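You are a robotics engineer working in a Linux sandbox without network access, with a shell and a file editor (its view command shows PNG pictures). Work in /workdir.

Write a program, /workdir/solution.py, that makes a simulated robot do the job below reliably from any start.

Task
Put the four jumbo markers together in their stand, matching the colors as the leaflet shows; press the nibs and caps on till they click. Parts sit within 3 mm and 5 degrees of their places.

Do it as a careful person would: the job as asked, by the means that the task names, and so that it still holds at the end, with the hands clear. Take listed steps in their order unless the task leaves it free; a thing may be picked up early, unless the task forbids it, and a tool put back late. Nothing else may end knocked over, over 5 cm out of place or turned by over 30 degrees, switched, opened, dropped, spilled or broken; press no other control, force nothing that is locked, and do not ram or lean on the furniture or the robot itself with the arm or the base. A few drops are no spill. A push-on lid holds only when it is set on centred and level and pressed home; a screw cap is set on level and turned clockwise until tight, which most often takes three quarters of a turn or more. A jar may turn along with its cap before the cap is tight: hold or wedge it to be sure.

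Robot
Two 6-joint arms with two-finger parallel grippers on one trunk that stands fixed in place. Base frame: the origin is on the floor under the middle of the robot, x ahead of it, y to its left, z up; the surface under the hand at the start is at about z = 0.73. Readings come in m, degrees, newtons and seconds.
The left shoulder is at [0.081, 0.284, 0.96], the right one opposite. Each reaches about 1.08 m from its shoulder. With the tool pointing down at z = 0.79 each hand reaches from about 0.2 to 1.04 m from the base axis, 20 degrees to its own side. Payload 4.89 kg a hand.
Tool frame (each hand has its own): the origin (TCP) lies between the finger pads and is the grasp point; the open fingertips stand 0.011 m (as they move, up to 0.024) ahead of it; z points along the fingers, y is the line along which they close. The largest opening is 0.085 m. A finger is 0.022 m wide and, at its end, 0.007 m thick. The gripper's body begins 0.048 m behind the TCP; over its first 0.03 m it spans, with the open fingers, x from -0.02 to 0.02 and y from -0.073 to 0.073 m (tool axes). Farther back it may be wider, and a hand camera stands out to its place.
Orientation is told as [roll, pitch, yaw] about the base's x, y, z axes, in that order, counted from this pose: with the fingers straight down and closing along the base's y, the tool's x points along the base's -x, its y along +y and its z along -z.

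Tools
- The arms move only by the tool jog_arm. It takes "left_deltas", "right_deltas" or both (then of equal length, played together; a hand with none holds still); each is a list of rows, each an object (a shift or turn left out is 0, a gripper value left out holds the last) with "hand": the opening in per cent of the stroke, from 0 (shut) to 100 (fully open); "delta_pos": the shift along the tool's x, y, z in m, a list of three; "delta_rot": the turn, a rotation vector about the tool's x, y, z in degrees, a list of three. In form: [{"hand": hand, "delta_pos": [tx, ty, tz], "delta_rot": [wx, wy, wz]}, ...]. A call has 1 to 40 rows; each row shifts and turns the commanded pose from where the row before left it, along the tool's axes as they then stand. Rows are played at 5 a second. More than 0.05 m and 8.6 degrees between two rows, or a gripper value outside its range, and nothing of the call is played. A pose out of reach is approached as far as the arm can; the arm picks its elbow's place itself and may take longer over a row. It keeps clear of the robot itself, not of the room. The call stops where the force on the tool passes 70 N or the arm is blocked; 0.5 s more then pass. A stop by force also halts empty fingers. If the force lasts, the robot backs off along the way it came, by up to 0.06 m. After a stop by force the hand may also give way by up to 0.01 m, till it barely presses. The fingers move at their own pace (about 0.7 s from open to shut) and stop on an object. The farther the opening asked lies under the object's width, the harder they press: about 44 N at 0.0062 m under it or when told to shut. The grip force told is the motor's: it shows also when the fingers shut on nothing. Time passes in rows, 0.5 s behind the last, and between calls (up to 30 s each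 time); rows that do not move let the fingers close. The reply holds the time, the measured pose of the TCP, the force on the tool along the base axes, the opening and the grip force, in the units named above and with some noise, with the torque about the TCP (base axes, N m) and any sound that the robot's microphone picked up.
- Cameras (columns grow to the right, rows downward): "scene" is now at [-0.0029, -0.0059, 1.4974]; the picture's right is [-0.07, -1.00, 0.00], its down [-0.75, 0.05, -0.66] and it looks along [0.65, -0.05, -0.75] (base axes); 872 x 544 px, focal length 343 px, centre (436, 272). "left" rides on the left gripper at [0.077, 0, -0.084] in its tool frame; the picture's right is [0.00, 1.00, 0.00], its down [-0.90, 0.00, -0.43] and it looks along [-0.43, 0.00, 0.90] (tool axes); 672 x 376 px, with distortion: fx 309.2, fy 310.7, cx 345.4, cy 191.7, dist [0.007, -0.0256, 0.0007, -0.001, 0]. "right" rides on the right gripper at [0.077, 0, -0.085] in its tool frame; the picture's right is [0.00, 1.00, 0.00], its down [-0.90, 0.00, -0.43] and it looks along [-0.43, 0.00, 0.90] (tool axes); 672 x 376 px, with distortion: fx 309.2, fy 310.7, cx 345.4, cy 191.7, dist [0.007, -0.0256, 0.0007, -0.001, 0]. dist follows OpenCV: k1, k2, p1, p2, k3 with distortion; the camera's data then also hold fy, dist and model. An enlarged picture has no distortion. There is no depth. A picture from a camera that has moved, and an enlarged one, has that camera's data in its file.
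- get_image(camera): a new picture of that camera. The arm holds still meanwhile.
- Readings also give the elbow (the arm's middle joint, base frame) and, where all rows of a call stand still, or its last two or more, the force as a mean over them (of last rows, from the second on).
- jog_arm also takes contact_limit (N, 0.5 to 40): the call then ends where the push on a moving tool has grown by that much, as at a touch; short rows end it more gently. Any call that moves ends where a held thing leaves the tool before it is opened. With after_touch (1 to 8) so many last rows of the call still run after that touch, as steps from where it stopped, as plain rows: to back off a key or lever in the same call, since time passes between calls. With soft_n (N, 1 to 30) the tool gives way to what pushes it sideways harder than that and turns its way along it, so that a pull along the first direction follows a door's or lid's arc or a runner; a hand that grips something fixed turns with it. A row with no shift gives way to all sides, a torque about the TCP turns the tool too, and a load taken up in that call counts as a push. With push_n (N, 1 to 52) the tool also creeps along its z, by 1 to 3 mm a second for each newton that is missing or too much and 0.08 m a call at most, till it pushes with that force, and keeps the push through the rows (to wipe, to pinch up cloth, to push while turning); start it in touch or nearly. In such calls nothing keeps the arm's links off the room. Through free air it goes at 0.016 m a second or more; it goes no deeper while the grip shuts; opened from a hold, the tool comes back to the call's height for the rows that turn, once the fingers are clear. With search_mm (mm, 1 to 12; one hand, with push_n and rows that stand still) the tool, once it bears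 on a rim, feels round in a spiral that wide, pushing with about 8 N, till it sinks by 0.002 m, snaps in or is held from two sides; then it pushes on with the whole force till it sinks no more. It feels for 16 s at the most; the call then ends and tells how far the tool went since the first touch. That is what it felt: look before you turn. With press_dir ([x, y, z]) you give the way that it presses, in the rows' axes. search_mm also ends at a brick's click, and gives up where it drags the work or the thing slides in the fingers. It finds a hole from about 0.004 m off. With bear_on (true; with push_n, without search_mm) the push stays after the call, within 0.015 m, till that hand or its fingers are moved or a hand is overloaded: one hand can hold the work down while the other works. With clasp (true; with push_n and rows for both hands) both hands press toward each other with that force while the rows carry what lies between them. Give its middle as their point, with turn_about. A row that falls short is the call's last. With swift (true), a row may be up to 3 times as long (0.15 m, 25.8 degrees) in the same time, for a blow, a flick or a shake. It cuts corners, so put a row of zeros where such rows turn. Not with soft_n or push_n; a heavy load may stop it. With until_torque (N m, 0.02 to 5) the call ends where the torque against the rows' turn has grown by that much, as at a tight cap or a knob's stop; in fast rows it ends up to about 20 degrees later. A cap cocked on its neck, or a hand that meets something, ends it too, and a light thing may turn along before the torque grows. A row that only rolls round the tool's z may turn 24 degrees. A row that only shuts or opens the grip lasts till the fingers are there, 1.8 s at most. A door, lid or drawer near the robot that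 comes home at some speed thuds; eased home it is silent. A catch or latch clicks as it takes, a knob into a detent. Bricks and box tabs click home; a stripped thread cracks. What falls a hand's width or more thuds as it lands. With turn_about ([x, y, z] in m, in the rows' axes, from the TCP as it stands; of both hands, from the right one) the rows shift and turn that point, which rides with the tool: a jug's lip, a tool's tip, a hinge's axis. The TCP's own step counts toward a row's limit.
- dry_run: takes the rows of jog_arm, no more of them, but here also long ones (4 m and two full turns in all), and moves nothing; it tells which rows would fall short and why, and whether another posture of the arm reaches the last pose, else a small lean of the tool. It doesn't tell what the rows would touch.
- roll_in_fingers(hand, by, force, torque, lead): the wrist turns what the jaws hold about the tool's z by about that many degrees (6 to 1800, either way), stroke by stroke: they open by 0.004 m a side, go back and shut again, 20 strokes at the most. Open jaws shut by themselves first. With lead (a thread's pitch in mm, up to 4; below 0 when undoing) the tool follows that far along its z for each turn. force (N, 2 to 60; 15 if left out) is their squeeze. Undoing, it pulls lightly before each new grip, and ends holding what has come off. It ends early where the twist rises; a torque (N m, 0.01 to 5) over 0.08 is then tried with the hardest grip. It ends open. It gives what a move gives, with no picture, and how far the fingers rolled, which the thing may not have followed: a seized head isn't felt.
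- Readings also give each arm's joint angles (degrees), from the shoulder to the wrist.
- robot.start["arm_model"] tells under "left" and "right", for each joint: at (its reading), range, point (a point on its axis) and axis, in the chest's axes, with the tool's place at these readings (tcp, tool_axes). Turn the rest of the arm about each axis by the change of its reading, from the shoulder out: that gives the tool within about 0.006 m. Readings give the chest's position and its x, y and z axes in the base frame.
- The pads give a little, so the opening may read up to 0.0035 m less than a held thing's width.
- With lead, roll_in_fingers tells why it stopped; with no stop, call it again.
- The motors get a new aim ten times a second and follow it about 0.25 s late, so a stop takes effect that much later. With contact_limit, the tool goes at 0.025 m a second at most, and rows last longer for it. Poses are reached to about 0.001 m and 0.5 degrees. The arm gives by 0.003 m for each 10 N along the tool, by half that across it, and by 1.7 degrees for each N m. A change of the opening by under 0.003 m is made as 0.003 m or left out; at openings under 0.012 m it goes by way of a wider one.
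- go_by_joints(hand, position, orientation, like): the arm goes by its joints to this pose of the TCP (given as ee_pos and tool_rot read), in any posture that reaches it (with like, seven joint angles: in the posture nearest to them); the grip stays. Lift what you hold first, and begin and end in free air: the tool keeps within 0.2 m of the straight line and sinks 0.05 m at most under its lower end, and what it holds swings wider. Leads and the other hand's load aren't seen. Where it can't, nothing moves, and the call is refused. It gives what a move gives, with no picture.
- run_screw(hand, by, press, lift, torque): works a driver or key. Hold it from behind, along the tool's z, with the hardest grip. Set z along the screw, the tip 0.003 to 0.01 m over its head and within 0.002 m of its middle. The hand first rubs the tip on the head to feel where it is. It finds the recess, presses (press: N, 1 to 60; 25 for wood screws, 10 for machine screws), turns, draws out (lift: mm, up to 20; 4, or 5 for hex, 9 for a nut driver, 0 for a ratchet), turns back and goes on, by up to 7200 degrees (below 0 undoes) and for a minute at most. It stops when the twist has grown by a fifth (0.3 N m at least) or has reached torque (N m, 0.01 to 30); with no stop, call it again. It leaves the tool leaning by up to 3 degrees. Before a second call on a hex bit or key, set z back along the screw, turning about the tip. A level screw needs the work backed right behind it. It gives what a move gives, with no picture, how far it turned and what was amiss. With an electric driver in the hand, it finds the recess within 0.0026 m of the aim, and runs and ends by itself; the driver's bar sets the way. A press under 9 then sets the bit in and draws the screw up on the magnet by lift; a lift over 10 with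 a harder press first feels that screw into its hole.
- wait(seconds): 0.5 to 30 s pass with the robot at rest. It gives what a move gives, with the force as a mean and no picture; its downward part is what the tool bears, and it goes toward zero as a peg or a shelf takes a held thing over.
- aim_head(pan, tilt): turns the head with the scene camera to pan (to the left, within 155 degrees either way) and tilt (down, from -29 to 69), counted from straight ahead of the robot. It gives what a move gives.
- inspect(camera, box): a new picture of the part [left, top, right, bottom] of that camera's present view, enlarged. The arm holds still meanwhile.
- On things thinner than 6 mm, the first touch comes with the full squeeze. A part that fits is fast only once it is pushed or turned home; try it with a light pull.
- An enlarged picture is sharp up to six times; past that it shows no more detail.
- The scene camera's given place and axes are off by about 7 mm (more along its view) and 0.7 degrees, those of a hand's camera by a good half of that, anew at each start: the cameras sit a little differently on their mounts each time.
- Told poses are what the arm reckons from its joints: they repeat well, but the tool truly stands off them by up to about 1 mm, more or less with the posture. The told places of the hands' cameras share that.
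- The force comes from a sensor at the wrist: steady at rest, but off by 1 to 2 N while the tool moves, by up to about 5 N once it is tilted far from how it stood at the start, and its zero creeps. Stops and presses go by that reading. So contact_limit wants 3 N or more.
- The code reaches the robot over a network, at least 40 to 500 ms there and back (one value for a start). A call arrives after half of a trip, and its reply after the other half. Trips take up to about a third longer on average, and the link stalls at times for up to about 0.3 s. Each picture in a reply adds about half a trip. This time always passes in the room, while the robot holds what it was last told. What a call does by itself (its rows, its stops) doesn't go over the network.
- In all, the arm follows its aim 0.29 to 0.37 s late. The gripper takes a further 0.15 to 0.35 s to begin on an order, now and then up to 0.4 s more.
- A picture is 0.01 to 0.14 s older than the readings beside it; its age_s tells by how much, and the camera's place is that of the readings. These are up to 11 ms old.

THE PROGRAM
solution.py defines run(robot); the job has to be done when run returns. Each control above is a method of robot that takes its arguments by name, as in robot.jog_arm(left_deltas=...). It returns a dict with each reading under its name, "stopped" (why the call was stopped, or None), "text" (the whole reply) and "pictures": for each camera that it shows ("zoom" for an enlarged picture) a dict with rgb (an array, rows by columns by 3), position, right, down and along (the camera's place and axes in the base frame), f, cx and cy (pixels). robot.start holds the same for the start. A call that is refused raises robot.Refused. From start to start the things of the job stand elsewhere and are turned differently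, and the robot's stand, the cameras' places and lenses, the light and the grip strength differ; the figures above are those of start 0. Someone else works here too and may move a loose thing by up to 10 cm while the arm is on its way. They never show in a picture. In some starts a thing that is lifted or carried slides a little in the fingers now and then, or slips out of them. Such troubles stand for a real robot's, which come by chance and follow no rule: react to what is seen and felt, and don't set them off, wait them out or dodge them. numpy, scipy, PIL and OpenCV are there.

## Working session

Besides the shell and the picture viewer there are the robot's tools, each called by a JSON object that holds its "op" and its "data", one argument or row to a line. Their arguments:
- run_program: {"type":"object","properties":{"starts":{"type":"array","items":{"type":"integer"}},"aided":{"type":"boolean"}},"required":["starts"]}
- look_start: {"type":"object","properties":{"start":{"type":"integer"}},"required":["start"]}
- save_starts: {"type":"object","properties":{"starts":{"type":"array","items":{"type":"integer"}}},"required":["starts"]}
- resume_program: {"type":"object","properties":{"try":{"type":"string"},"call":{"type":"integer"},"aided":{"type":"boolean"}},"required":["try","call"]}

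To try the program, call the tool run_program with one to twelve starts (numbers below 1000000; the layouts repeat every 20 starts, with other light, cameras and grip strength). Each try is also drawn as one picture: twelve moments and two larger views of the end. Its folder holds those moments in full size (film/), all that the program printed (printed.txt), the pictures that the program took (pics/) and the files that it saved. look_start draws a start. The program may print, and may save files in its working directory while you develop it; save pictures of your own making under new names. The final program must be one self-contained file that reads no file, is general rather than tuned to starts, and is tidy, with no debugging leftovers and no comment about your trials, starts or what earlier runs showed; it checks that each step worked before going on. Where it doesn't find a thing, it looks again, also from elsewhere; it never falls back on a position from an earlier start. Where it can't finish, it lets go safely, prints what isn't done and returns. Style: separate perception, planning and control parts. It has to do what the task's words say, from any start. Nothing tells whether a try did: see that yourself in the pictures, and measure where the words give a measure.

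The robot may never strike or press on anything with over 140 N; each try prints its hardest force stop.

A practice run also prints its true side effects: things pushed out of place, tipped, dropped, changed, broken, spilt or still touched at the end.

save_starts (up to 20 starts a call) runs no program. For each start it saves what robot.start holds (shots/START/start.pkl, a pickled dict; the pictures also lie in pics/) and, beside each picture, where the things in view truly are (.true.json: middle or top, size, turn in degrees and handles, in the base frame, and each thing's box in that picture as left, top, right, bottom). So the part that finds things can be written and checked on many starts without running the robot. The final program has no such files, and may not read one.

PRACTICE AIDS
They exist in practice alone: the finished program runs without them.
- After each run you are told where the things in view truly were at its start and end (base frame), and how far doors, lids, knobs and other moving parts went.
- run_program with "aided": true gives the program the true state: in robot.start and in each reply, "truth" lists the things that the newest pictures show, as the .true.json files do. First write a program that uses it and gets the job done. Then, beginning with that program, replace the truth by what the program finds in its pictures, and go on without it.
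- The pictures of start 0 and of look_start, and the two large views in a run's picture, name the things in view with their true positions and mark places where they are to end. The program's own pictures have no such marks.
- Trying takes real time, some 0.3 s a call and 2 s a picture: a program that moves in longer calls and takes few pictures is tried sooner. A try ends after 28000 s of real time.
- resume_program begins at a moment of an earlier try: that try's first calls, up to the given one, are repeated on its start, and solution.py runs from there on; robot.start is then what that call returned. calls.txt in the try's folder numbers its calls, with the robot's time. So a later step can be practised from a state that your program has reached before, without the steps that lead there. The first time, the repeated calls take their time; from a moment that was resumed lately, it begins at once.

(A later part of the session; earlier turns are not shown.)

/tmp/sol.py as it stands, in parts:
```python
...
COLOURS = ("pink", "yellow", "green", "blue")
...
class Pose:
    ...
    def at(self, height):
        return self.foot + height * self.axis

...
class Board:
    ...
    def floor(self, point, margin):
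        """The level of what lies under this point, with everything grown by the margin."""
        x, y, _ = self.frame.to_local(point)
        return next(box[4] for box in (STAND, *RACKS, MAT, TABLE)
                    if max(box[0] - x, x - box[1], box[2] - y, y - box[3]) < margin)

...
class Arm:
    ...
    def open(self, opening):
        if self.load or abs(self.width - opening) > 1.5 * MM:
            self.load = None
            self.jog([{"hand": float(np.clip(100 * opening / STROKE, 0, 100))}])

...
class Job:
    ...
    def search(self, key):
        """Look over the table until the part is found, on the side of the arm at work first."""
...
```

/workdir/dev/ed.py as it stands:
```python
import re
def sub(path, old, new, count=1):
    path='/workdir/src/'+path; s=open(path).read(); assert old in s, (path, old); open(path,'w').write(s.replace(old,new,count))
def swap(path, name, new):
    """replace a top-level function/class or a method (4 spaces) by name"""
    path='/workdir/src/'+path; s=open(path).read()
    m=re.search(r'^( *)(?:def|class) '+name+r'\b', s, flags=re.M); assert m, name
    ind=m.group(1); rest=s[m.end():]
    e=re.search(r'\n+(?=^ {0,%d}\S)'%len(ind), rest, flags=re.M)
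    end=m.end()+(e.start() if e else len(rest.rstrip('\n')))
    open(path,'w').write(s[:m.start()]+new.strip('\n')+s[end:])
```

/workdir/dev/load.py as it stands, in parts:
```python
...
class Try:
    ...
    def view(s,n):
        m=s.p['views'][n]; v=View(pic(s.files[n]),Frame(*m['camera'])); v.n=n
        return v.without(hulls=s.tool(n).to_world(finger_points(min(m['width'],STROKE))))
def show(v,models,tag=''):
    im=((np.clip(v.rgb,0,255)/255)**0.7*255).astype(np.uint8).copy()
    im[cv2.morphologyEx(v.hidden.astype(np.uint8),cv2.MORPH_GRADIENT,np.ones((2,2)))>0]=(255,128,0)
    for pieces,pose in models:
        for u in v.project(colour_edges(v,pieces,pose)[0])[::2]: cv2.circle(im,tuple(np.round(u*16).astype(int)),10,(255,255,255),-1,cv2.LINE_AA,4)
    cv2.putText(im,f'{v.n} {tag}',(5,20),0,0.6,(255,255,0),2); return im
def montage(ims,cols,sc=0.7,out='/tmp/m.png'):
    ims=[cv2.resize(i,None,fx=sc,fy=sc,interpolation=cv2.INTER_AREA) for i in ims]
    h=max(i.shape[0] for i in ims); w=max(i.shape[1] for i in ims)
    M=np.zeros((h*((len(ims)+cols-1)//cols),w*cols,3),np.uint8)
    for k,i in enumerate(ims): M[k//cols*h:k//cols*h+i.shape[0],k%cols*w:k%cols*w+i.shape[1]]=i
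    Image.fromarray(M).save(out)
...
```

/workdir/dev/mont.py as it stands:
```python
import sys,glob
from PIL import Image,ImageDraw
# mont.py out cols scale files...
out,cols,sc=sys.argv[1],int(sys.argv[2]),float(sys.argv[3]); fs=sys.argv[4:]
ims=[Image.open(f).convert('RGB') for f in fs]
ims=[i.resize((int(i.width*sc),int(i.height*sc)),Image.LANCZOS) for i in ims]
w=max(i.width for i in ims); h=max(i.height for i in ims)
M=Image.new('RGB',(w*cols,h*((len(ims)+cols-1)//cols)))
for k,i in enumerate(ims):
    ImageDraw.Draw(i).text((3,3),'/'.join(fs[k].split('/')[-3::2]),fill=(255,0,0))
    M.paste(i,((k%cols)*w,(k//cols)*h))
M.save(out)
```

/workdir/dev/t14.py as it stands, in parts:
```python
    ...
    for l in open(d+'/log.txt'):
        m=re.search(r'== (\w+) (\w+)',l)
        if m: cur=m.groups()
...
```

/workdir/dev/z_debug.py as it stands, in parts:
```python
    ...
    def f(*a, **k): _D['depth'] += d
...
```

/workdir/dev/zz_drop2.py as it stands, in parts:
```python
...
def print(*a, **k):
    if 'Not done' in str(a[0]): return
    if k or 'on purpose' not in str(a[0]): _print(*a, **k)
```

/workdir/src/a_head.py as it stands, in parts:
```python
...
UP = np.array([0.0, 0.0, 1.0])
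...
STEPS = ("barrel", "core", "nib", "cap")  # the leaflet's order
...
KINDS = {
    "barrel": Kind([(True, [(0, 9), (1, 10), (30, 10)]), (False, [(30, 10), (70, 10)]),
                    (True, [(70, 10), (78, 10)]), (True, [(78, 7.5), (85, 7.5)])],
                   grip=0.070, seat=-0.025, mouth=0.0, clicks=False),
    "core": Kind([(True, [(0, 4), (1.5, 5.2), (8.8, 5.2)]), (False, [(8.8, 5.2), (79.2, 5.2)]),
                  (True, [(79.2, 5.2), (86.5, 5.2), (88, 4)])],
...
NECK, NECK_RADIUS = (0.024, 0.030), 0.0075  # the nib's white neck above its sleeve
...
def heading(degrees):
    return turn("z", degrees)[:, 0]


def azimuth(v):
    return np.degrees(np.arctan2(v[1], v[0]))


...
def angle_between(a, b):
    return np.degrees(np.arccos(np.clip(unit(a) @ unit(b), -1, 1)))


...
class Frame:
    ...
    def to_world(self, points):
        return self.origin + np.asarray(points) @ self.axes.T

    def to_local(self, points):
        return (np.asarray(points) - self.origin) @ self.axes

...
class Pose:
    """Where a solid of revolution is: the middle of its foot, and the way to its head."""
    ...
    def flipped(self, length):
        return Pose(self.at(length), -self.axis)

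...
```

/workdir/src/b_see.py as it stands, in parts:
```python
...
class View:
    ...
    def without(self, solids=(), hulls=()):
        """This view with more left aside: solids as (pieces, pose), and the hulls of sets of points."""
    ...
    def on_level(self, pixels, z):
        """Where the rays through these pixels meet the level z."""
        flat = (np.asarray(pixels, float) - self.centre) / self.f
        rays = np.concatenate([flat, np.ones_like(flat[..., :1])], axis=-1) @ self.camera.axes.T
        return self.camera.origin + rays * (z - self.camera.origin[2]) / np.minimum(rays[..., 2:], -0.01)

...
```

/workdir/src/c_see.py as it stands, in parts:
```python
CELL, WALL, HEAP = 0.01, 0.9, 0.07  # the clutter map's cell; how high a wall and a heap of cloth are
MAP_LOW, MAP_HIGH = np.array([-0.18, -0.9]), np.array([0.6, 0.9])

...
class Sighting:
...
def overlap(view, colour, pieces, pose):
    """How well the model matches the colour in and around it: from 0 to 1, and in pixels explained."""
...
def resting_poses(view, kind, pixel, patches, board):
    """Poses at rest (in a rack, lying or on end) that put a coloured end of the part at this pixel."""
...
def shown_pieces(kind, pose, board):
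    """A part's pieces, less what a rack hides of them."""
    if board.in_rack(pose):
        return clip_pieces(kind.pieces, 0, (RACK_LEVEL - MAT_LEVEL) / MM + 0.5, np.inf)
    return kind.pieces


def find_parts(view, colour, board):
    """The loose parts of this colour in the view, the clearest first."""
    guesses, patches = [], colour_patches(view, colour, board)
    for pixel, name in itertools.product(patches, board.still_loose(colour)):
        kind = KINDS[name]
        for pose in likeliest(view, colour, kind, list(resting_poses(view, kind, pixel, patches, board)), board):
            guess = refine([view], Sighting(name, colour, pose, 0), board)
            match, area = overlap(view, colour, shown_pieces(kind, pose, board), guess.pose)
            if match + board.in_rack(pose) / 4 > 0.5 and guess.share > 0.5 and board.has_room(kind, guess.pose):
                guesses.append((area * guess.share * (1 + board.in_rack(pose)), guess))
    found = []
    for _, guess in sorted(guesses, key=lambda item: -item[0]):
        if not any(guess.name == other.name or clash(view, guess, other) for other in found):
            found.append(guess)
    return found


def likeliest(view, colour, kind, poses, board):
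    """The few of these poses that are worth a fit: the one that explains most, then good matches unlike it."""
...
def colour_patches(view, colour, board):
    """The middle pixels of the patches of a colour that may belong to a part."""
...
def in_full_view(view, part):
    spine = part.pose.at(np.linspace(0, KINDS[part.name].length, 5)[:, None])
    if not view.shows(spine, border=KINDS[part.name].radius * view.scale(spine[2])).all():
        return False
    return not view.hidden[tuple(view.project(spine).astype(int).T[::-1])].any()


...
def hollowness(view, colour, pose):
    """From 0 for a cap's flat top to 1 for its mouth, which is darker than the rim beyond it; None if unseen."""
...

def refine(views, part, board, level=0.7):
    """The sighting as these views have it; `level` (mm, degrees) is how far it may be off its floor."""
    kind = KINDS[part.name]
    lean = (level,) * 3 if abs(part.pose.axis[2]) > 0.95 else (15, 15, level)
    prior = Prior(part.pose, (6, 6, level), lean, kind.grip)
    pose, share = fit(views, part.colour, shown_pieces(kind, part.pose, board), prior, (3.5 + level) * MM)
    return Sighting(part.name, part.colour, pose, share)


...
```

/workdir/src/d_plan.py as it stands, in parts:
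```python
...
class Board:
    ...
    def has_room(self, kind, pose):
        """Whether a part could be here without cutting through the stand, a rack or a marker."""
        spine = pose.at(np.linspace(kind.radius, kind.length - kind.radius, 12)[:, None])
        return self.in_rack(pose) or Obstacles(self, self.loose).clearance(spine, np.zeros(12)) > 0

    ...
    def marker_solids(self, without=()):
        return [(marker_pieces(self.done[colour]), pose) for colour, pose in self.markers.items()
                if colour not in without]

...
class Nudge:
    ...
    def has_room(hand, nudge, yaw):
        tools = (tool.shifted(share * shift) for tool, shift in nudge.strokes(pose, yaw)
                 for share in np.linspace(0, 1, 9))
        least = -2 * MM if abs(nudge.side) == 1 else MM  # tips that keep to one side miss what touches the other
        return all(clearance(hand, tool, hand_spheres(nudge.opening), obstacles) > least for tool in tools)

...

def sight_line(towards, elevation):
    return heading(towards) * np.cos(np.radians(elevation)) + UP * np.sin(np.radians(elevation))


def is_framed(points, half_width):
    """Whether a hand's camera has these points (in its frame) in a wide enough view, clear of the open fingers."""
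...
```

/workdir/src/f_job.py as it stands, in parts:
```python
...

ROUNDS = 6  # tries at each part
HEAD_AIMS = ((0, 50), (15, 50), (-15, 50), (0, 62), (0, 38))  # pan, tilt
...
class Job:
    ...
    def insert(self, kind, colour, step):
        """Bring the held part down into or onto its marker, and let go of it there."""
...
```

{"op": "run_program", "data": {
  "starts": [412,403],
  "aided": true
}}

```text
start 412: the program ran to its end; ended at 803 s after 512 calls; force stops 0; side effects: none; picture: runs/044_start412/film.png
truly, at the start (base frame, m): pink jumbo barrel middle [0.535, 0.228, 0.789], turned -90.0 degrees; pink ink core middle [0.535, -0.374, 0.791], turned -90.0 degrees; yellow jumbo barrel middle [0.535, 0.116, 0.789], turned -90.0 degrees; yellow ink core middle [0.535, -0.206, 0.791], turned -90.0 degrees; green jumbo barrel middle [0.535, 0.284, 0.789], turned -90.0 degrees; green ink core middle [0.535, -0.318, 0.791], turned -90.0 degrees; blue jumbo barrel middle [0.535, 0.172, 0.789], turned -90.0 degrees; blue ink core middle [0.535, -0.262, 0.791], turned -90.0 degrees; pink jumbo nib middle [0.375, 0.321, 0.757], turned -24.0 degrees; pink jumbo cap middle [0.351, -0.021, 0.757], turned 109.0 degrees; yellow jumbo nib middle [0.358, -0.202, 0.757], turned -142.0 degrees; yellow jumbo cap middle [0.446, -0.344, 0.757], turned 27.0 degrees; green jumbo nib middle [0.49, 0.317, 0.757], turned -44.0 degrees; green jumbo cap middle [0.582, -0.344, 0.757], turned 59.0 degrees; blue jumbo nib middle [0.634, 0.257, 0.74], turned -11.0 degrees; blue jumbo cap middle [0.537, -0.441, 0.74], turned 132.0 degrees
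truly, at the end (base frame, m): pink jumbo barrel middle [0.535, 0.228, 0.789], turned -90.0 degrees; pink ink core middle [0.535, -0.374, 0.791], turned -90.0 degrees; yellow jumbo barrel middle [0.464, -0.018, 0.794], turned -90.0 degrees; yellow ink core middle [0.464, -0.018, 0.804], turned 11.0 degrees; green jumbo barrel middle [0.535, 0.284, 0.789], turned -90.0 degrees; green ink core middle [0.535, -0.318, 0.791], turned -90.0 degrees; blue jumbo barrel middle [0.465, -0.129, 0.794], turned -80.0 degrees; blue ink core middle [0.465, -0.13, 0.804], turned 77.0 degrees; pink jumbo nib middle [0.376, 0.322, 0.757], turned 65.0 degrees; pink jumbo cap middle [0.352, -0.02, 0.757], turned 29.0 degrees; yellow jumbo nib middle [0.359, -0.203, 0.757], turned -53.0 degrees; yellow jumbo cap middle [0.447, -0.345, 0.757], turned -62.0 degrees; green jumbo nib middle [0.492, 0.318, 0.757], turned 46.0 degrees; green jumbo cap middle [0.584, -0.345, 0.757], turned -27.0 degrees; blue jumbo nib middle [0.634, 0.257, 0.74], turned -11.0 degrees; blue jumbo cap middle [0.537, -0.441, 0.74], turned 132.0 degrees
blue core: it slipped out of the fingers

start 403: the program ran to its end; ended at 858 s after 559 calls; force stops 0; side effects: none; picture: runs/044_start403/film.png
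truly, at the start (base frame, m): pink jumbo barrel middle [0.535, 0.278, 0.789], turned -90.0 degrees; pink ink core middle [0.535, -0.324, 0.791], turned -90.0 degrees; yellow jumbo barrel middle [0.535, 0.166, 0.789], turned -90.0 degrees; yellow ink core middle [0.535, -0.156, 0.791], turned -90.0 degrees; green jumbo barrel middle [0.535, 0.334, 0.789], turned -90.0 degrees; green ink core middle [0.535, -0.268, 0.791], turned -90.0 degrees; blue jumbo barrel middle [0.535, 0.222, 0.789], turned -90.0 degrees; blue ink core middle [0.535, -0.212, 0.791], turned -90.0 degrees; pink jumbo nib middle [0.367, 0.24, 0.757], turned 99.0 degrees; pink jumbo cap middle [0.389, 0.113, 0.757], turned 139.0 degrees; yellow jumbo nib middle [0.463, -0.156, 0.757], turned 86.0 degrees; yellow jumbo cap middle [0.583, -0.231, 0.757], turned -113.0 degrees; green jumbo nib middle [0.576, 0.318, 0.757], turned -88.0 degrees; green jumbo cap middle [0.498, -0.353, 0.757], turned -44.0 degrees; blue jumbo nib middle [0.419, 0.436, 0.74], turned 34.0 degrees; blue jumbo cap middle [0.489, -0.396, 0.74], turned 123.0 degrees
truly, at the end (base frame, m): pink jumbo barrel middle [0.535, 0.278, 0.789], turned -90.0 degrees; pink ink core middle [0.535, -0.324, 0.791], turned -90.0 degrees; yellow jumbo barrel middle [0.464, 0.033, 0.794], turned -81.0 degrees; yellow ink core middle [0.478, 0.0, 0.796], turned -38.0 degrees; green jumbo barrel middle [0.535, 0.334, 0.789], turned -90.0 degrees; green ink core middle [0.535, -0.268, 0.791], turned -90.0 degrees; blue jumbo barrel middle [0.464, -0.08, 0.794], turned -41.0 degrees; blue ink core middle [0.464, -0.08, 0.804], turned -100.0 degrees; pink jumbo nib middle [0.368, 0.24, 0.757], turned 10.0 degrees; pink jumbo cap middle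 [0.39, 0.114, 0.757], turned 51.0 degrees; yellow jumbo nib middle [0.465, -0.156, 0.757], turned -4.0 degrees; yellow jumbo cap middle [0.585, -0.232, 0.757], turned -24.0 degrees; green jumbo nib middle [0.578, 0.318, 0.757], turned 1.0 degrees; green jumbo cap middle [0.499, -0.352, 0.757], turned 45.0 degrees; blue jumbo nib middle [0.419, 0.436, 0.74], turned 34.0 degrees; blue jumbo cap middle [0.489, -0.396, 0.74], turned 123.0 degrees
blue barrel: it isn't where it was seen before
blue barrel: it is nowhere to be seen
blue barrel: it slipped out of the fingers
blue barrel: it slipped out of the fingers
yellow core: it isn't where it was seen before
yellow core: it isn't where it was seen before
yellow core: it isn't where it was seen before
yellow core: it isn't where it was seen before
yellow core: it isn't where it was seen before
```

```bash
cd /workdir; grep -v "^ *[0-9.]* #[0-9]* *[lr] \[\|  ease\|  feed" runs/044_start403/log.txt | tr -s ' ' | cut -c1-165 | grep -v " cal \|target\|refine" | sed -n 8,140p
```

```text
 72.6 #53 held 53 foot change [0.1 0. 0.9] axis [-0.5 0.1 -0. ] 0.84 err [0.8 0.7 0.9] tilt 0
 104.3 #77 seating 74 [-0.1 28. -0.4] lean [-0.2 0.5] proud 0.34 true (-0.5, 0)
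 104.3 #77 == blue barrel 0
 108.7 #80 pick left w 20 play 14 h 70 yaw -0 tilt 0 roll 0.0
 119.3 #87 picked w 20.0 g 44
 121.2 #89 MESS barrel blue drop 0.021 0.184
 124.0 #91 SETBACK (messed up on purpose)
 126.8 #92 == blue barrel 1
 134.1 #99 seating 96 [ -0.2 -84. 0.2] lean [-0.2 0.2] proud None true (-23.5, 69)
 137.3 #102 seen 102 pca 1.00; pba 0.97; pni 0.96; gba 0.79; bni 0.65
 137.3 #102 !! wrong nib blue [ 21.4 189. -20. ] az -81 lean 90.2 err [ 71.7 -265.5 16.8] tilt 90
 143.2 #105 seen 105 pca 1.00; pni 0.91; yni 0.89; bba 0.71; bni 0.86
 143.2 #105 !! wrong barrel blue [ 19.1 196.8 -19.8] az -77 lean 90.1 err [ 5.1 4.6 -14.1] tilt 69
 154.9 #111 seen 108 
 154.9 #111 seen 111 bca 0.70
 154.9 #111 !! wrong cap blue [ 22.6 187.5 -19.8] az -79 lean 90.1 err [ 2.4 572. 17. ] tilt 90
 154.9 #111 orient blue barrel [ 22.2 189. -18. ] az -81 lean 90.7 0.28 err [ 5.1 -3.8 -12.7] tilt 69 
 154.9 #111 SETBACK it isn't where it was seen before
 160.1 #112 == blue barrel 2
 165.5 #118 seating 115 [ 0.1 -84.2 -0.2] lean [-0.4 0.5] proud None true (-23.5, 69)
 168.5 #121 seen 121 pca 1.00; pba 0.85; pni 0.99; gba 0.86; gni 0.93; bni 0.64
 168.5 #121 !! wrong nib blue [ 21.6 189.9 -19.9] az -84 lean 90.4 err [ 70.7 -264.8 16.8] tilt 90
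 174.2 #124 seen 124 pca 1.00; pni 0.93; yni 0.91; bba 0.56; bco 0.97
 174.2 #124 !! wrong barrel blue [ 19.4 197.9 -20.3] az -78 lean 89.8 err [ 4.4 5.5 -14.3] tilt 69
 181.9 #129 seen 129 pco 0.90; yca 1.00; yni 1.00; yco 0.97; gca 1.00; gco 1.00; bca 1.00; bco 1.00
 186.9 #132 seen 132 pca 0.98; pni 0.97; yni 0.95; yco 1.00; gca 0.87; bca 1.00
 195.2 #137 seen 137 pba 0.86; gca 0.71; gni 0.91; bni 0.71
 195.2 #137 !! wrong cap green [ 65.3 331.2 -30. ] az -98 lean 0.2 err [ 31.8 688.3 6.9] tilt 90
 195.2 #137 !! wrong nib blue [ 21.4 187. -19.9] az -91 lean 90.2 err [ 67.6 -267.7 16.9] tilt 90
 200.8 #140 seen 140 pca 0.73; bni 0.76
 200.8 #140 !! wrong cap pink [-95.7 227. -30.1] az 10 lean 1.0 err [-20. 118.3 6.8] tilt 90
 200.8 #140 !! wrong nib blue [ 22.6 183.3 -20. ] az -82 lean 89.9 err [ 72.4 -271.3 16.9] tilt 90
 206.9 #143 seen 143 pba 0.78; yca 0.98; yni 0.88; gba 0.68; gni 0.89; bca 0.73
 206.9 #143 !! wrong cap blue [ 23.6 179.4 -30.1] az -19 lean 0.5 err [ 0.2 580.5 23.8] tilt 90
 214.9 #146 seen 146 pba 0.86; gba 0.88; gni 0.98
 223.4 #151 seen 151 pco 0.97; yca 1.00; yni 0.89; yco 0.91; gca 1.00; gco 0.97; bca 1.00; bco 0.97
 228.6 #154 seen 154 yni 0.92; yco 1.00; gca 0.96; bca 1.00; bco 0.93
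 233.6 #157 seen 157 pco 0.97; yca 1.00; yni 0.93; yco 0.97; gca 0.96; gco 0.97; bca 1.00; bco 1.00
 240.8 #160 seen 160 pco 1.00; yca 0.94; gca 0.98; gco 0.97; bca 0.98
 240.8 #160 SETBACK it is nowhere to be seen
 245.6 #161 == blue barrel 3
 251.8 #167 seating 164 [ -0.1 -84. 0.2] lean [-0.2 0.1] proud None true (-23.5, 69)
 255.0 #170 seen 170 pco 0.93; yca 1.00; yni 0.82; yco 0.90; gca 0.98; gco 1.00; bca 0.94; bco 0.97
 259.8 #173 seen 173 pca 0.96; yni 0.97; yco 1.00; gca 0.92; bca 1.00
 267.5 #178 seen 178 pca 1.00; pba 0.77; pni 0.99; gba 0.87; gni 0.95; bni 0.64
 267.5 #178 !! wrong nib blue [ 21.2 187.7 -19.9] az -84 lean 90.4 err [ 70.2 -266.9 16.8] tilt 90
 274.1 #181 seen 181 pca 0.98; pni 0.94; yni 0.92; yco 0.95; bba 0.68; bni 0.89
 274.1 #181 !! wrong barrel blue [ 19.4 196.9 -19.9] az -79 lean 90.1 err [ 4. 4.4 -14.1] tilt 69
 281.8 #186 seen 186 pco 0.97; yca 0.92; yni 0.95; yco 0.97; gca 1.00; gco 0.91; bca 0.98; bco 1.00
 286.8 #189 seen 189 yni 0.91; gca 1.00; bca 1.00
 291.4 #192 seen 192 pca 1.00; pco 0.91; yca 1.00; yni 0.94; yco 1.00; gca 0.92; gco 1.00; bca 1.00; bco 0.97; bni 0.64
 291.4 #192 !! wrong nib blue [ 29.6 124.7 9.8] az -107 lean 89.8 err [ 69. -329.1 46.8] tilt 90
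 298.5 #195 seen 195 pco 1.00; yca 1.00; gca 0.96; gco 0.91; bca 0.96
 305.9 #200 seen 200 pba 0.80; gca 0.94; gni 0.92; bni 0.72
 305.9 #200 !! wrong cap green [ 64.6 326.9 -30. ] az -104 lean 0.1 err [ 31.2 684. 6.9] tilt 90
 305.9 #200 !! wrong nib blue [ 21.8 185.8 -19.9] az -91 lean 90.0 err [ 67.7 -269. 16.9] tilt 90
 311.3 #203 seen 203 pni 0.64; bni 0.92
 311.3 #203 !! wrong nib pink [-95.6 238.9 17.9] az -172 lean 178.9 err [ 1.4 4.1 13.8] tilt 90
 316.8 #206 seen 206 pba 0.84; gni 0.86; gba 0.68; bba 0.65
 316.8 #206 !! wrong barrel blue [ 22.1 197.2 -20.1] az -90 lean 90.0 err [ -1.6 3.9 -14.2] tilt 69
 323.6 #209 seen 209 pba 0.81; gba 0.82; gni 0.97
 334.6 #215 seen 212 
 334.6 #215 seen 215 bca 0.74
 334.6 #215 !! wrong cap blue [ 23. 187.3 -20. ] az -84 lean 90.0 err [ 1.1 571.6 16.9] tilt 90
 334.6 #215 orient blue barrel [ 22.6 190.3 -21.3] az -88 lean 69.1 0.92 err [ 0.8 -0.1 -0.3] tilt 69 
 342.6 #218 pick left w 20 play 14 h 70 yaw 0 tilt -24 roll 0.0
 352.9 #225 SETBACK it slipped out of the fingers
 355.6 #226 == blue barrel 4
 363.9 #233 seating 230 [ -0.6 -83.8 0.3] lean [-0.2 0.1] proud None true (-37.5, 90)
 366.9 #236 seen 236 pca 1.00; pba 0.95; pni 0.98; gba 0.85; gni 0.88; bba 0.91; bni 0.91
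 380.3 #242 seen 239 bba 0.96
 380.3 #242 seen 242 bba 0.90
 380.3 #242 orient blue barrel [ 26.2 191.4 -19.6] az -74 lean 89.9 0.87 err [ 0.3 -0.3 0.3] tilt 90 
 391.4 #245 pick left w 20 play 9 h 1 yaw 180 tilt -45 roll -13
 401.3 #252 SETBACK it slipped out of the fingers
 404.0 #253 == blue barrel 5
 413.9 #260 seating 257 [ -0.1 -84. -0.2] lean [-0.2 -0.4] proud None true (-37.5, 90)
 416.9 #263 seen 263 pca 1.00; pba 0.88; pni 1.00; gba 0.86; gni 0.95; bba 0.90; bni 0.86
 430.0 #269 seen 266 bba 0.95
 430.0 #269 seen 269 bba 0.84
 430.0 #269 orient blue barrel [ 36.8 151.7 -19.6] az -79 lean 89.9 0.88 err [0.6 0.2 0.4] tilt 90 
 439.2 #272 pick left w 20 play 6 h 78 yaw 0 tilt -45 roll -13
 450.1 #279 picked w 20.0 g 44
 469.2 #289 laid down
 481.3 #296 seen 293 pca 1.00; bba 0.96
 481.3 #296 seen 296 pca 0.99; pni 0.96; bba 0.97
 481.3 #296 orient blue barrel [-162.8 128.7 -19.6] az 36 lean 90.0 0.90 err [0.8 0.2 0.3] tilt 90 
 489.9 #299 pick left w 20 play 14 h 70 yaw 0 tilt -45 roll 0.0
 500.6 #306 picked w 19.6 g 44
 504.8 #309 held 309 foot change [1.5 1.2 0.2] axis [-1.5 -0.8 -0. ] 0.92 err [-0.4 0. 1.2] tilt 1
 533.4 #332 seating 329 [ -0.2 -84.3 -0.2] lean [-0.3 0.3] proud 0.34 true (-0.5, 0)
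 533.4 #332 == yellow core 0
 542.3 #337 pick right w 10 play 14 h 80 yaw -0 tilt 0 roll 0.0
 553.2 #344 picked w 10.4 g 44
 555.3 #346 MESS core yellow drop 0.007 -0.04
 558.1 #348 SETBACK (messed up on purpose)
 560.9 #349 == blue core 0
 565.0 #352 pick right w 10 play 14 h 80 yaw -0 tilt 0 roll 0.0
 575.5 #359 picked w 10.4 g 44
 577.6 #361 MESS core blue drop 0.013 -0.13
 580.4 #363 SETBACK (messed up on purpose)
 583.1 #364 == yellow core 1
 589.6 #371 seating 368 [-0.3 27.5 0. ] lean [ 0.3 -0.2] proud None true (-8.0, 50)
 593.1 #374 seen 374 pco 0.93; yca 1.00; yni 0.87; gca 0.98; gco 0.96; bca 0.94; bco 0.91
 597.1 #377 seen 377 pca 0.92; yni 0.89; bca 1.00
 603.1 #382 seen 382 pca 1.00; pba 0.91; pni 0.99; gba 0.75; bni 0.89
 607.1 #385 seen 385 pca 0.96; pni 0.96; yni 0.93; bni 0.91; bco 0.97
 613.7 #390 seen 390 pco 0.95; yca 0.88; yni 0.94; gca 0.96; gco 0.90; bca 0.98
 617.5 #393 seen 393 yni 0.92; gca 1.00; bca 1.00
 621.5 #396 seen 396 pca 0.98; pco 0.94; yca 1.00; yni 0.88; yco 0.77; gca 0.91; gco 1.00; bca 1.00; bco 0.97
 621.5 #396 !! wrong core yellow [ -0.9 -42.3 4.8] az 74 lean 89.7 err [ -0.5 5.2 -14.1] tilt 50
 633.5 #402 seen 399 
 633.5 #402 seen 402 pca 0.88
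 633.5 #402 orient yellow core [24.8 27.9 41.5] az -107 lean 109.8 0.24 err [ 0.9 -6.5 7.5] tilt 50 
 633.5 #402 SETBACK it isn't where it was seen before
 637.1 #403 == blue core 1
 642.0 #409 seating 406 [ -0.3 -84.5 0. ] lean [-0.1 -0.5] proud None true (-13.0, 0)
 649.3 #415 seen 412 yni 0.97; bco 0.99
 649.3 #415 seen 415 yni 0.78; bco 1.00
 649.3 #415 orient blue core [ 13.5 -131.4 -29.6] az -57 lean 0.1 0.97 err [ 0.7 -0.2 0.3] tilt 0 
 657.1 #418 pick right w 10 play 14 h 80 yaw -0 tilt 0 roll 0.0
 667.7 #425 picked w 10.4 g 44
 669.5 #428 held 428 foot change [-0. -0. -0.3] axis [-0.1 -0.1 -0. ] 0.96 err [0.2 0.3 0.9] tilt 0
 697.9 #447 seating 444 [ -0.5 -84.3 0.2] lean [-0.3 -0.7] proud 0.23 true (0.0, 0)
 697.9 #447 == yellow core 2
 702.2 #453 seating 450 [-0.6 27.7 0.3] lean [ 0.2 -0.2] proud None true (-8.0, 50)
 705.6 #456 seen 456 pco 0.93; yca 1.00; yni 1.00; gca 0.98; gco 0.97; bca 0.98
 709.9 #459 seen 459 pca 0.98; pni 0.95; yni 0.97; gca 0.87; bca 0.98
 716.4 #464 seen 464 pca 1.00; pba 0.92; pni 1.00; yco 0.92; gba 0.79; gni 0.93; bni 0.93
 716.4 #464 !! wrong core yellow [33.4 4.9 5.3] az -122 lean 90.1 err [ -2.6 -27.3 -13.8] tilt 50
 725.5 #470 seen 467 
 725.5 #470 seen 470 
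 725.5 #470 orient yellow core [22.1 12.4 27.1] az -111 lean 98.7 0.15 err [ -6.1 -23. 1.4] tilt 50 
```

```bash
cd /workdir/runs/044_start403; python ../../dev/mont.py /tmp/m.png 3 0.8 o_0105_seen.jpg o_0108_orient.jpg o_0111_orient.jpg o_0396_seen.jpg o_0399_orient.jpg o_0402_orient.jpg o_0464_seen.jpg o_0467_orient.jpg o_0470_orient.jpg
```

```text
(no output)
```

View /tmp/m.png

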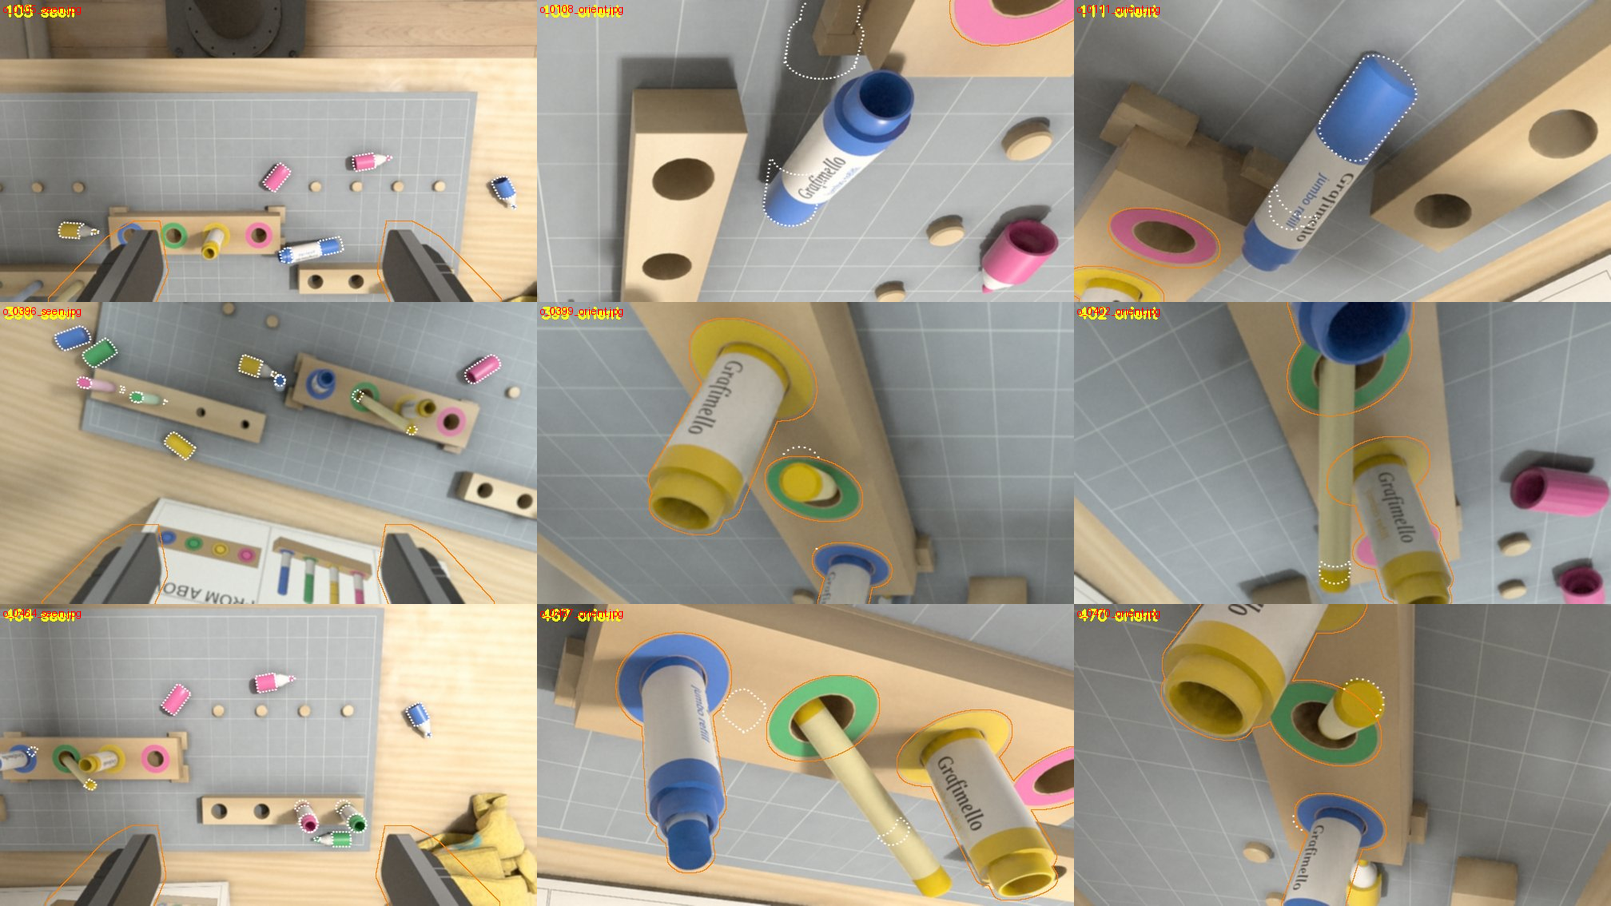

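```bash
cd /workdir; awk '$1>=334 && $1<=356 || $1>=380 && $1<=404' runs/044_start403/log.txt | tr -s ' ' | cut -c1-200; cd runs/044_start403; python ../../dev/mont.py /tmp/m.png 3 0.8 o_0219_ready.jpg o_0239_orient.jpg o_0246_ready.jpg;  sed -n 120,185p /workdir/src/a_head.py
```

```text
 334.6 #215 seen 212 
 334.6 #215 seen 215 bca 0.74
 334.6 #215 !! wrong cap blue [ 23. 187.3 -20. ] az -84 lean 90.0 err [ 1.1 571.6 16.9] tilt 90
 334.6 #215 orient blue barrel [ 22.6 190.3 -21.3] az -88 lean 69.1 0.92 err [ 0.8 -0.1 -0.3] tilt 69 
 342.6 #218 pick left w 20 play 14 h 70 yaw 0 tilt -24 roll 0.0
 342.6 #219 refine 219 [ 22.5 190.1 -20.8] az -87 lean 69.5 moved [ 0.1 -0.3 0. ] 0.92 err [ 0.8 -0.4 -0.1] tilt 69
 352.9 #225 l [ 26. 125.3 67.1] [-87.3 -24.1 0. ] F [0.2 0.4 0.5] w 0.0 [] stopped in row 5 (left hand): the held thing left the tool; the comman []
 352.9 #225 SETBACK it slipped out of the fingers
 355.6 #226 == blue barrel 4
 380.3 #242 seen 239 bba 0.96
 380.3 #242 seen 242 bba 0.90
 380.3 #242 orient blue barrel [ 26.2 191.4 -19.6] az -74 lean 89.9 0.87 err [ 0.3 -0.3 0.3] tilt 90 
 391.4 #245 pick left w 20 play 9 h 1 yaw 180 tilt -45 roll -13
 391.4 #246 refine 246 [ 25.9 191.6 -19.4] az -74 lean 90.3 moved [-0.1 0.3 -0.2] 0.98 err [ 0.1 -0. 0.3] tilt 90
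 401.3 #252 l [ 18.2 198.4 31.7] [106.1 -45.2 -12.9] F [-0.4 -1.6 -1.8] w 0.0 [] stopped in row 3 (left hand): the held thing left the tool; the comman []
 401.3 #252 SETBACK it slipped out of the fingers
 404.0 #253 == blue barrel 5
@dataclass
class Frame:
    """An origin and three axes (the columns of a matrix)."""
    origin: np.ndarray
    axes: np.ndarray

    def to_world(self, points):
        return self.origin + np.asarray(points) @ self.axes.T

    def to_local(self, points):
        return (np.asarray(points) - self.origin) @ self.axes

    def shifted(self, shift):
        return Frame(self.origin + shift, self.axes)

    def then(self, other):
        return Frame(self.to_world(other.origin), self.axes @ other.axes)

    def inverse(self):
        return Frame(-self.origin @ self.axes, self.axes.T)


@dataclass
class Pose:
    """Where a solid of revolution is: the middle of its foot, and the way to its head."""
    foot: np.ndarray
    axis: np.ndarray

    def at(self, height):
        return self.foot + height * self.axis

    def flipped(self, length):
        return Pose(self.at(length), -self.axis)

    def moved_by(self, frame):
        return Pose(frame.to_world(self.foot), frame.axes @ self.axis)


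def joint_height(kind):
    """The height over the stand's top (mm) from which a part shows when it is in place."""
    return (kind.seat if kind.clicks else kind.mouth) / MM


def marker_pieces(steps_done):
    """What shows of a marker after so many steps, with heights counted from the stand's top."""
    pieces, ceiling = [], np.inf
    for kind in [KINDS[name] for name in STEPS[:steps_done]][::-1]:
        pieces = clip_pieces(kind.pieces, kind.seat / MM, joint_height(kind), ceiling) + pieces
        ceiling = min(ceiling, joint_height(kind))
    return RING + pieces


def marker_top(steps_done):
    return marker_pieces(steps_done)[-1][1][-1][0] * MM


def clip_pieces(pieces, lift, low, high):
    """The pieces, lifted and cut to the heights between low and high (all in mm)."""
    kept = []
    for coloured, circles in pieces:
        heights, radii = (np.array(circles, float) + (lift, 0)).T
        if min(heights[-1], high) - max(heights[0], low) > 0.5:
            cut = np.unique(np.clip(heights, low, high))
            kept.append((coloured, list(zip(cut, np.interp(cut, heights, radii)))))
    return kept
```

View /tmp/m.png

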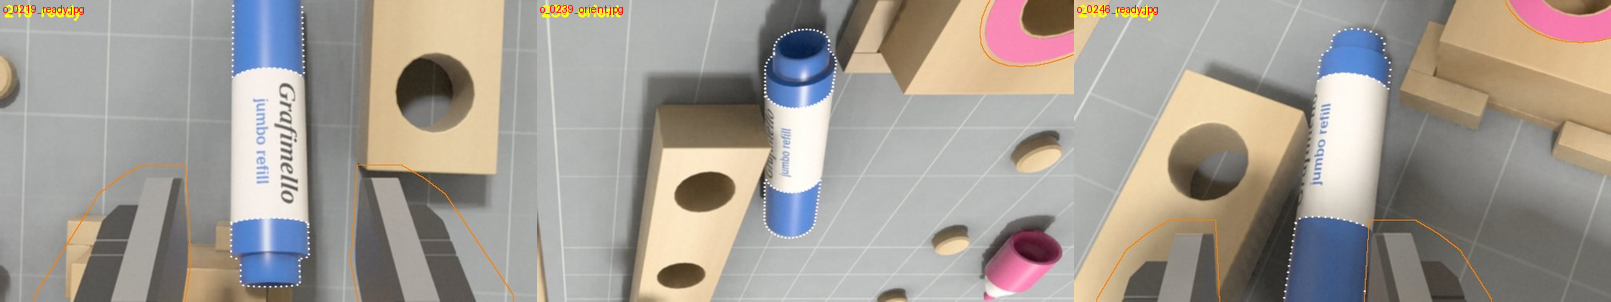

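```bash
cd /workdir; cat > /tmp/e.py <<'E'
import sys; sys.path.insert(0,'/workdir/dev')
from ed import *
sub('d_plan.py','''def sight_line(towards, elevation):
    return heading(towards) * np.cos(np.radians(elevation)) + UP * np.sin(np.radians(elevation))


''','')
sub('a_head.py','''def azimuth(v):''','''def sight_line(towards, elevation):
    return heading(towards) * np.cos(np.radians(elevation)) + UP * np.sin(np.radians(elevation))


def azimuth(v):''')
swap('c_see.py','orient','''def leanings(pose, length):
    """Poses near a lying one, with either end raised as if it leant on something."""
    for low in (pose, pose.flipped(length)):
        for aside, rise in itertools.product(range(-18, 19, 6), range(8, 49, 8)):
            leaning = Pose(low.foot, sight_line(azimuth(low.axis) + aside, rise))
            yield from (leaning, leaning.flipped(length))


def orient(views, sightings, board):
    """The best joint fit to several views, from these sightings of one part and their reverses."""
    name, colour, scored = sightings[0].name, sightings[0].colour, []
    kind = KINDS[name]
    sleeve = NECK[0] if name == "nib" else kind.length

    def match(pose):
        return np.mean([overlap(view, colour, kind.pieces, pose)[0] for view in views])

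    poses = [pose for part in sightings for pose in (part.pose, part.pose.flipped(sleeve))]
    for level, penalty in ((0.7, 0), (8, 0.25)):  # it lies flat, or leans on something
        for pose in poses:
            guess = refine(views, Sighting(name, colour, pose, 0), board, level)
            score = guess.share + match(guess.pose)
            if name == "core":  # its two ends are alike
                score += guess.pose.axis[2] / 20
            if name == "cap":
                ends = [hollowness(view, colour, guess.pose) for view in views]
                score += max([end for end in ends if end is not None], default=0.5) / 2
            scored.append((score - penalty, guess))
        if max(guess.share for _, guess in scored) > 0.75:
            break
        poses += sorted(leanings(poses[0], kind.length), key=match)[-6:]
    return max(scored, key=lambda item: item[0])[1]
''')
sub('f_job.py','ROUNDS = 6','ROUNDS = 8')
E
python /tmp/e.py
cat > dev/t32.py <<'E'
from load import *
T=Try('/workdir/runs/044_start403'); b=T.board; b.done['yellow']=1
ims=[]
for ns,name,col,foot,az in (((108,111),'barrel','blue',(19.1,196.8,-19.8),-77),((212,215),'barrel','blue',(22.1,197.2,-20.1),-90),((108,111),'barrel','blue',(19.4,197.9,-20.3),-78),((399,402),'core','yellow',(-0.9,-42.3,4.8),74),((467,470),'core','yellow',(33.4,4.9,5.3),-122)):
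    if name=='core': b.done['blue']=1
    vs=[T.view(n).without(b.marker_solids()) for n in ns]
    t0=time.time()
    p=orient(vs,[Sighting(name,col,Pose(b.frame.to_world(np.array(foot)/1000),heading(az)),0.7)],b)
    print(ns,b.frame.to_local(p.pose.foot)*1000,round(azimuth(p.pose.axis)),round(angle_between(p.pose.axis,UP)),'%.2f'%p.share,'%.1fs'%(time.time()-t0))
    ims+=[show(v,[(KINDS[name].pieces,p.pose)]) for v in vs]
montage(ims,4,0.6)
E
python dev/t32.py
```

```text
(108, 111) [ 22.5 190.7 -21. ] -87 69 0.88 0.8s
(212, 215) [ 22.6 190.3 -21.3] -88 69 0.92 0.7s
(108, 111) [ 22.5 190.7 -21. ] -87 69 0.88 0.5s
(399, 402) [ -0.3 -37.4  -7.9] 68 51 1.00 0.4s
(467, 470) [ 18.3 -73.8   5.3] 89 76 0.42 0.6s
```

```bash
cd /workdir; cat > /tmp/e.py <<'E'
import sys; sys.path.insert(0,'/workdir/dev')
from ed import *
swap('c_see.py','orient','''def orient(views, sightings, board):
    """The best joint fit to several views, from these sightings of one part and their reverses."""
    name, colour = sightings[0].name, sightings[0].colour
    kind = KINDS[name]
    sleeve = NECK[0] if name == "nib" else kind.length

    def match(pose):
        return np.mean([overlap(view, colour, kind.pieces, pose)[0] for view in views])

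    def scored(pose, level, penalty):
        guess = refine(views, Sighting(name, colour, pose, 0), board, level)
        score = guess.share + match(guess.pose) - penalty
        if name == "core":  # its two ends are alike
            score += guess.pose.axis[2] / 20
        if name == "cap":
            ends = [hollowness(view, colour, guess.pose) for view in views]
            score += max([end for end in ends if end is not None], default=0.5) / 2
        return score, guess

    poses = [pose for part in sightings for pose in (part.pose, part.pose.flipped(sleeve))]
    fits = [scored(pose, 0.7, 0) for pose in poses]
    if max(guess.share for _, guess in fits) <= 0.75:  # it may lean on something
        poses += sorted(leanings(poses[0], kind.length), key=match)[-6:]
        fits += [scored(pose, 8, 0.25) for pose in poses]
    return max(fits, key=lambda item: item[0])[1]
''')
E
python /tmp/e.py; python dev/t32.py
cat > dev/t33.py <<'E'
from load import *
T=Try('/workdir/runs/044_start403'); b=T.board; b.done['yellow']=1
colour='blue'
for n in (102,105,121,124,137,140,143,178,181,206):
  v=T.view(n).without(b.marker_solids()); P=colour_patches(v,colour,b); out=[]
  for pixel,name in itertools.product(P,STEPS):
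    kind=KINDS[name]
    if np.linalg.norm(b.frame.to_local(v.on_level(pixel,b.level(-0.02)))[:2]-(0.025,0.16))>0.07: continue
    for pose in likeliest(v,colour,kind,list(resting_poses(v,kind,pixel,P,b)),b):
      for level in (0.7,8) if kind.racked else (0.7,):
        g=refine([v],Sighting(name,colour,pose,0),b,level)
        m,a=overlap(v,colour,shown_pieces(kind,pose,b),g.pose)
        if m>0.5 and g.share>0.5: out.append((round(a*g.share),name,level,round(angle_between(g.pose.axis,UP)),round(g.share,2),round(m,2),bool(b.has_room(kind,g.pose)),bool(in_full_view(v,g))))
  print(n,[tuple(map(lambda x: x if isinstance(x,(str,bool)) else float(x),o)) for o in sorted(out)[::-1][:4]])
E
python dev/t33.py
```

```text
(108, 111) [ 22.5 190.7 -21. ] -87 69 0.88 0.5s
(212, 215) [ 22.6 190.3 -21.3] -88 69 0.92 0.7s
(108, 111) [ 22.5 190.7 -21. ] -87 69 0.88 0.5s
(399, 402) [ -0.3 -37.4  -7.9] 68 51 1.00 0.4s
(467, 470) [ 18.3 -73.8   5.3] 89 76 0.42 0.4s
102 [(363.0, 'barrel', 8.0, 77.0, 0.84, 0.6600000262260437, True, True), (221.0, 'barrel', 0.7, 90.0, 0.58, 0.6100000143051147, False, True), (167.0, 'nib', 0.7, 90.0, 0.65, 0.6299999952316284, True, True), (159.0, 'barrel', 8.0, 169.0, 0.66, 0.5799999833106995, True, True)]
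105 [(257.0, 'barrel', 0.7, 90.0, 0.71, 0.6299999952316284, True, True), (253.0, 'barrel', 0.7, 90.0, 0.68, 0.6399999856948853, True, True), (240.0, 'barrel', 8.0, 92.0, 0.66, 0.6299999952316284, True, True), (237.0, 'barrel', 8.0, 92.0, 0.65, 0.6299999952316284, True, True)]
121 [(311.0, 'barrel', 8.0, 83.0, 0.77, 0.6399999856948853, True, True), (282.0, 'barrel', 0.7, 90.0, 0.72, 0.6200000047683716, False, True), (158.0, 'nib', 0.7, 90.0, 0.64, 0.6299999952316284, True, True), (150.0, 'barrel', 8.0, 170.0, 0.62, 0.6000000238418579, True, True)]
124 [(448.0, 'barrel', 8.0, 71.0, 0.92, 0.7300000190734863, False, True), (443.0, 'barrel', 8.0, 71.0, 0.91, 0.7300000190734863, False, True), (231.0, 'barrel', 8.0, 61.0, 0.59, 0.6499999761581421, False, True), (222.0, 'barrel', 0.7, 90.0, 0.56, 0.6399999856948853, True, True)]
137 [(238.0, 'nib', 0.7, 90.0, 0.71, 0.6299999952316284, True, True), (204.0, 'cap', 0.7, 90.0, 0.72, 0.5400000214576721, True, True), (202.0, 'barrel', 8.0, 169.0, 0.64, 0.5899999737739563, True, True), (145.0, 'nib', 0.7, 90.0, 0.58, 0.5699999928474426, True, True)]
140 [(319.0, 'barrel', 8.0, 77.0, 0.76, 0.6299999952316284, True, False), (237.0, 'nib', 0.7, 90.0, 0.76, 0.6499999761581421, True, True), (196.0, 'barrel', 8.0, 163.0, 0.7, 0.5699999928474426, True, True), (193.0, 'cap', 0.7, 90.0, 0.7, 0.5699999928474426, True, True)]
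143 [(563.0, 'barrel', 8.0, 71.0, 0.95, 0.7400000095367432, True, True), (556.0, 'barrel', 8.0, 71.0, 0.94, 0.7400000095367432, False, True), (220.0, 'cap', 0.7, 1.0, 0.73, 0.6800000071525574, True, True), (209.0, 'cap', 0.7, 179.0, 0.71, 0.6800000071525574, True, True)]
178 [(392.0, 'barrel', 8.0, 77.0, 0.85, 0.6700000166893005, True, True), (255.0, 'barrel', 0.7, 90.0, 0.63, 0.6200000047683716, False, True), (172.0, 'nib', 0.7, 90.0, 0.64, 0.6299999952316284, True, True), (161.0, 'cap', 0.7, 90.0, 0.69, 0.550000011920929, True, True)]
181 [(256.0, 'barrel', 8.0, 93.0, 0.68, 0.6299999952316284, True, True), (256.0, 'barrel', 0.7, 90.0, 0.67, 0.6399999856948853, True, True), (255.0, 'barrel', 8.0, 93.0, 0.68, 0.6299999952316284, True, True), (255.0, 'barrel', 0.7, 90.0, 0.68, 0.6299999952316284, True, True)]
206 [(536.0, 'barrel', 8.0, 71.0, 0.95, 0.7099999785423279, True, True), (528.0, 'barrel', 8.0, 73.0, 0.94, 0.7200000286102295, False, True), (298.0, 'barrel', 0.7, 90.0, 0.65, 0.6299999952316284, True, True), (221.0, 'nib', 0.7, 90.0, 0.69, 0.6800000071525574, True, True)]
```

```bash
cd /workdir; cp /tmp/sol.py /tmp/sol_old.py; cat > /tmp/e.py <<'E'
import sys; sys.path.insert(0,'/workdir/dev')
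from ed import *
sub('c_see.py','''            guess = refine([view], Sighting(name, colour, pose, 0), board)
            match, area''','''            guess = refine([view], Sighting(name, colour, pose, 0), board)
            if kind.racked and abs(pose.axis[2]) < 0.1 and 0.4 < guess.share < FLAT_FIT:
                leaning = refine([view], Sighting(name, colour, pose, 0), board, LEANING)
                guess = leaning if leaning.share > FLAT_FIT else guess
            match, area''')
sub('c_see.py','''MAP_LOW, MAP_HIGH = ''','''FLAT, LEANING = 0.7, 8  # how far (mm, degrees) a part may be off its floor
FLAT_FIT = 0.75  # a part that fits worse than this may lean on something
MAP_LOW, MAP_HIGH = ''')
sub('c_see.py','''def refine(views, part, board, level=0.7):
    """The sighting as these views have it; `level` (mm, degrees) is how far it may be off its floor."""''','''def refine(views, part, board, level=FLAT):
    """The sighting as these views have it; `level` is how far it may be off its floor."""''')
sub('c_see.py','''    fits = [scored(pose, 0.7, 0) for pose in poses]
    if max(guess.share for _, guess in fits) <= 0.75:  # it may lean on something''','''    fits = [scored(pose, FLAT, 0) for pose in poses]
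    if max(guess.share for _, guess in fits) < FLAT_FIT:''')
sub('c_see.py','''scored(pose, 8, 0.25)''','''scored(pose, LEANING, 0.25)''')
E
python /tmp/e.py
cat > dev/t34.py <<'E'
from load import *
import re, sol_old
for d in sys.argv[1:]:
  T=Try(d); b=T.board
  for line in open(d+'/log.txt'):
    m=re.search(r'== (\w+) (\w+)',line)
    if m: cur=m.groups()
    m=re.search(r' seating \d+ .* proud ([-\d.]+)',line)
    if m: b.done[cur[0]]=STEPS.index(cur[1])+1
    m=re.search(r' seen (\d+)',line)
    if not m: continue
    v=T.view(int(m.group(1))).without(b.marker_solids())
    for c in COLOURS:
        r=[{p.name:p for p in f(v,c,b) if in_full_view(v,p)} for f in (sol_old.find_parts,find_parts)]
        for n in STEPS:
            a,e=r[0].get(n),r[1].get(n)
            s=lambda p: None if p is None else f"{b.frame.to_local(p.pose.at(KINDS[n].length/2))*1000} lean {angle_between(p.pose.axis,UP):.0f} sh {p.share:.2f}"
            if s(a)!=s(e): print(d[-3:],v.n,c,n,s(a),'->',s(e),flush=True)
E
(python dev/t34.py runs/044_start403 > /tmp/a.txt 2>&1 &) ; timeout 550 python dev/t34.py runs/044_start412; sleep 60; cat /tmp/a.txt
```

```text
Traceback (most recent call last):
  File "/workdir/dev/t34.py", line 4, in <module>
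    T=Try(d); b=T.board
  File "/workdir/dev/load.py", line 14, in __init__
    p=pic(sorted(glob.glob(d+'/pics/*_scene.png'))[-1]); v=View(p,camera_frame(p)); st,_=stand_from_rings(next(find_rings(v,0.777)))
                                                           ^^^^
NameError: name 'View' is not defined
```

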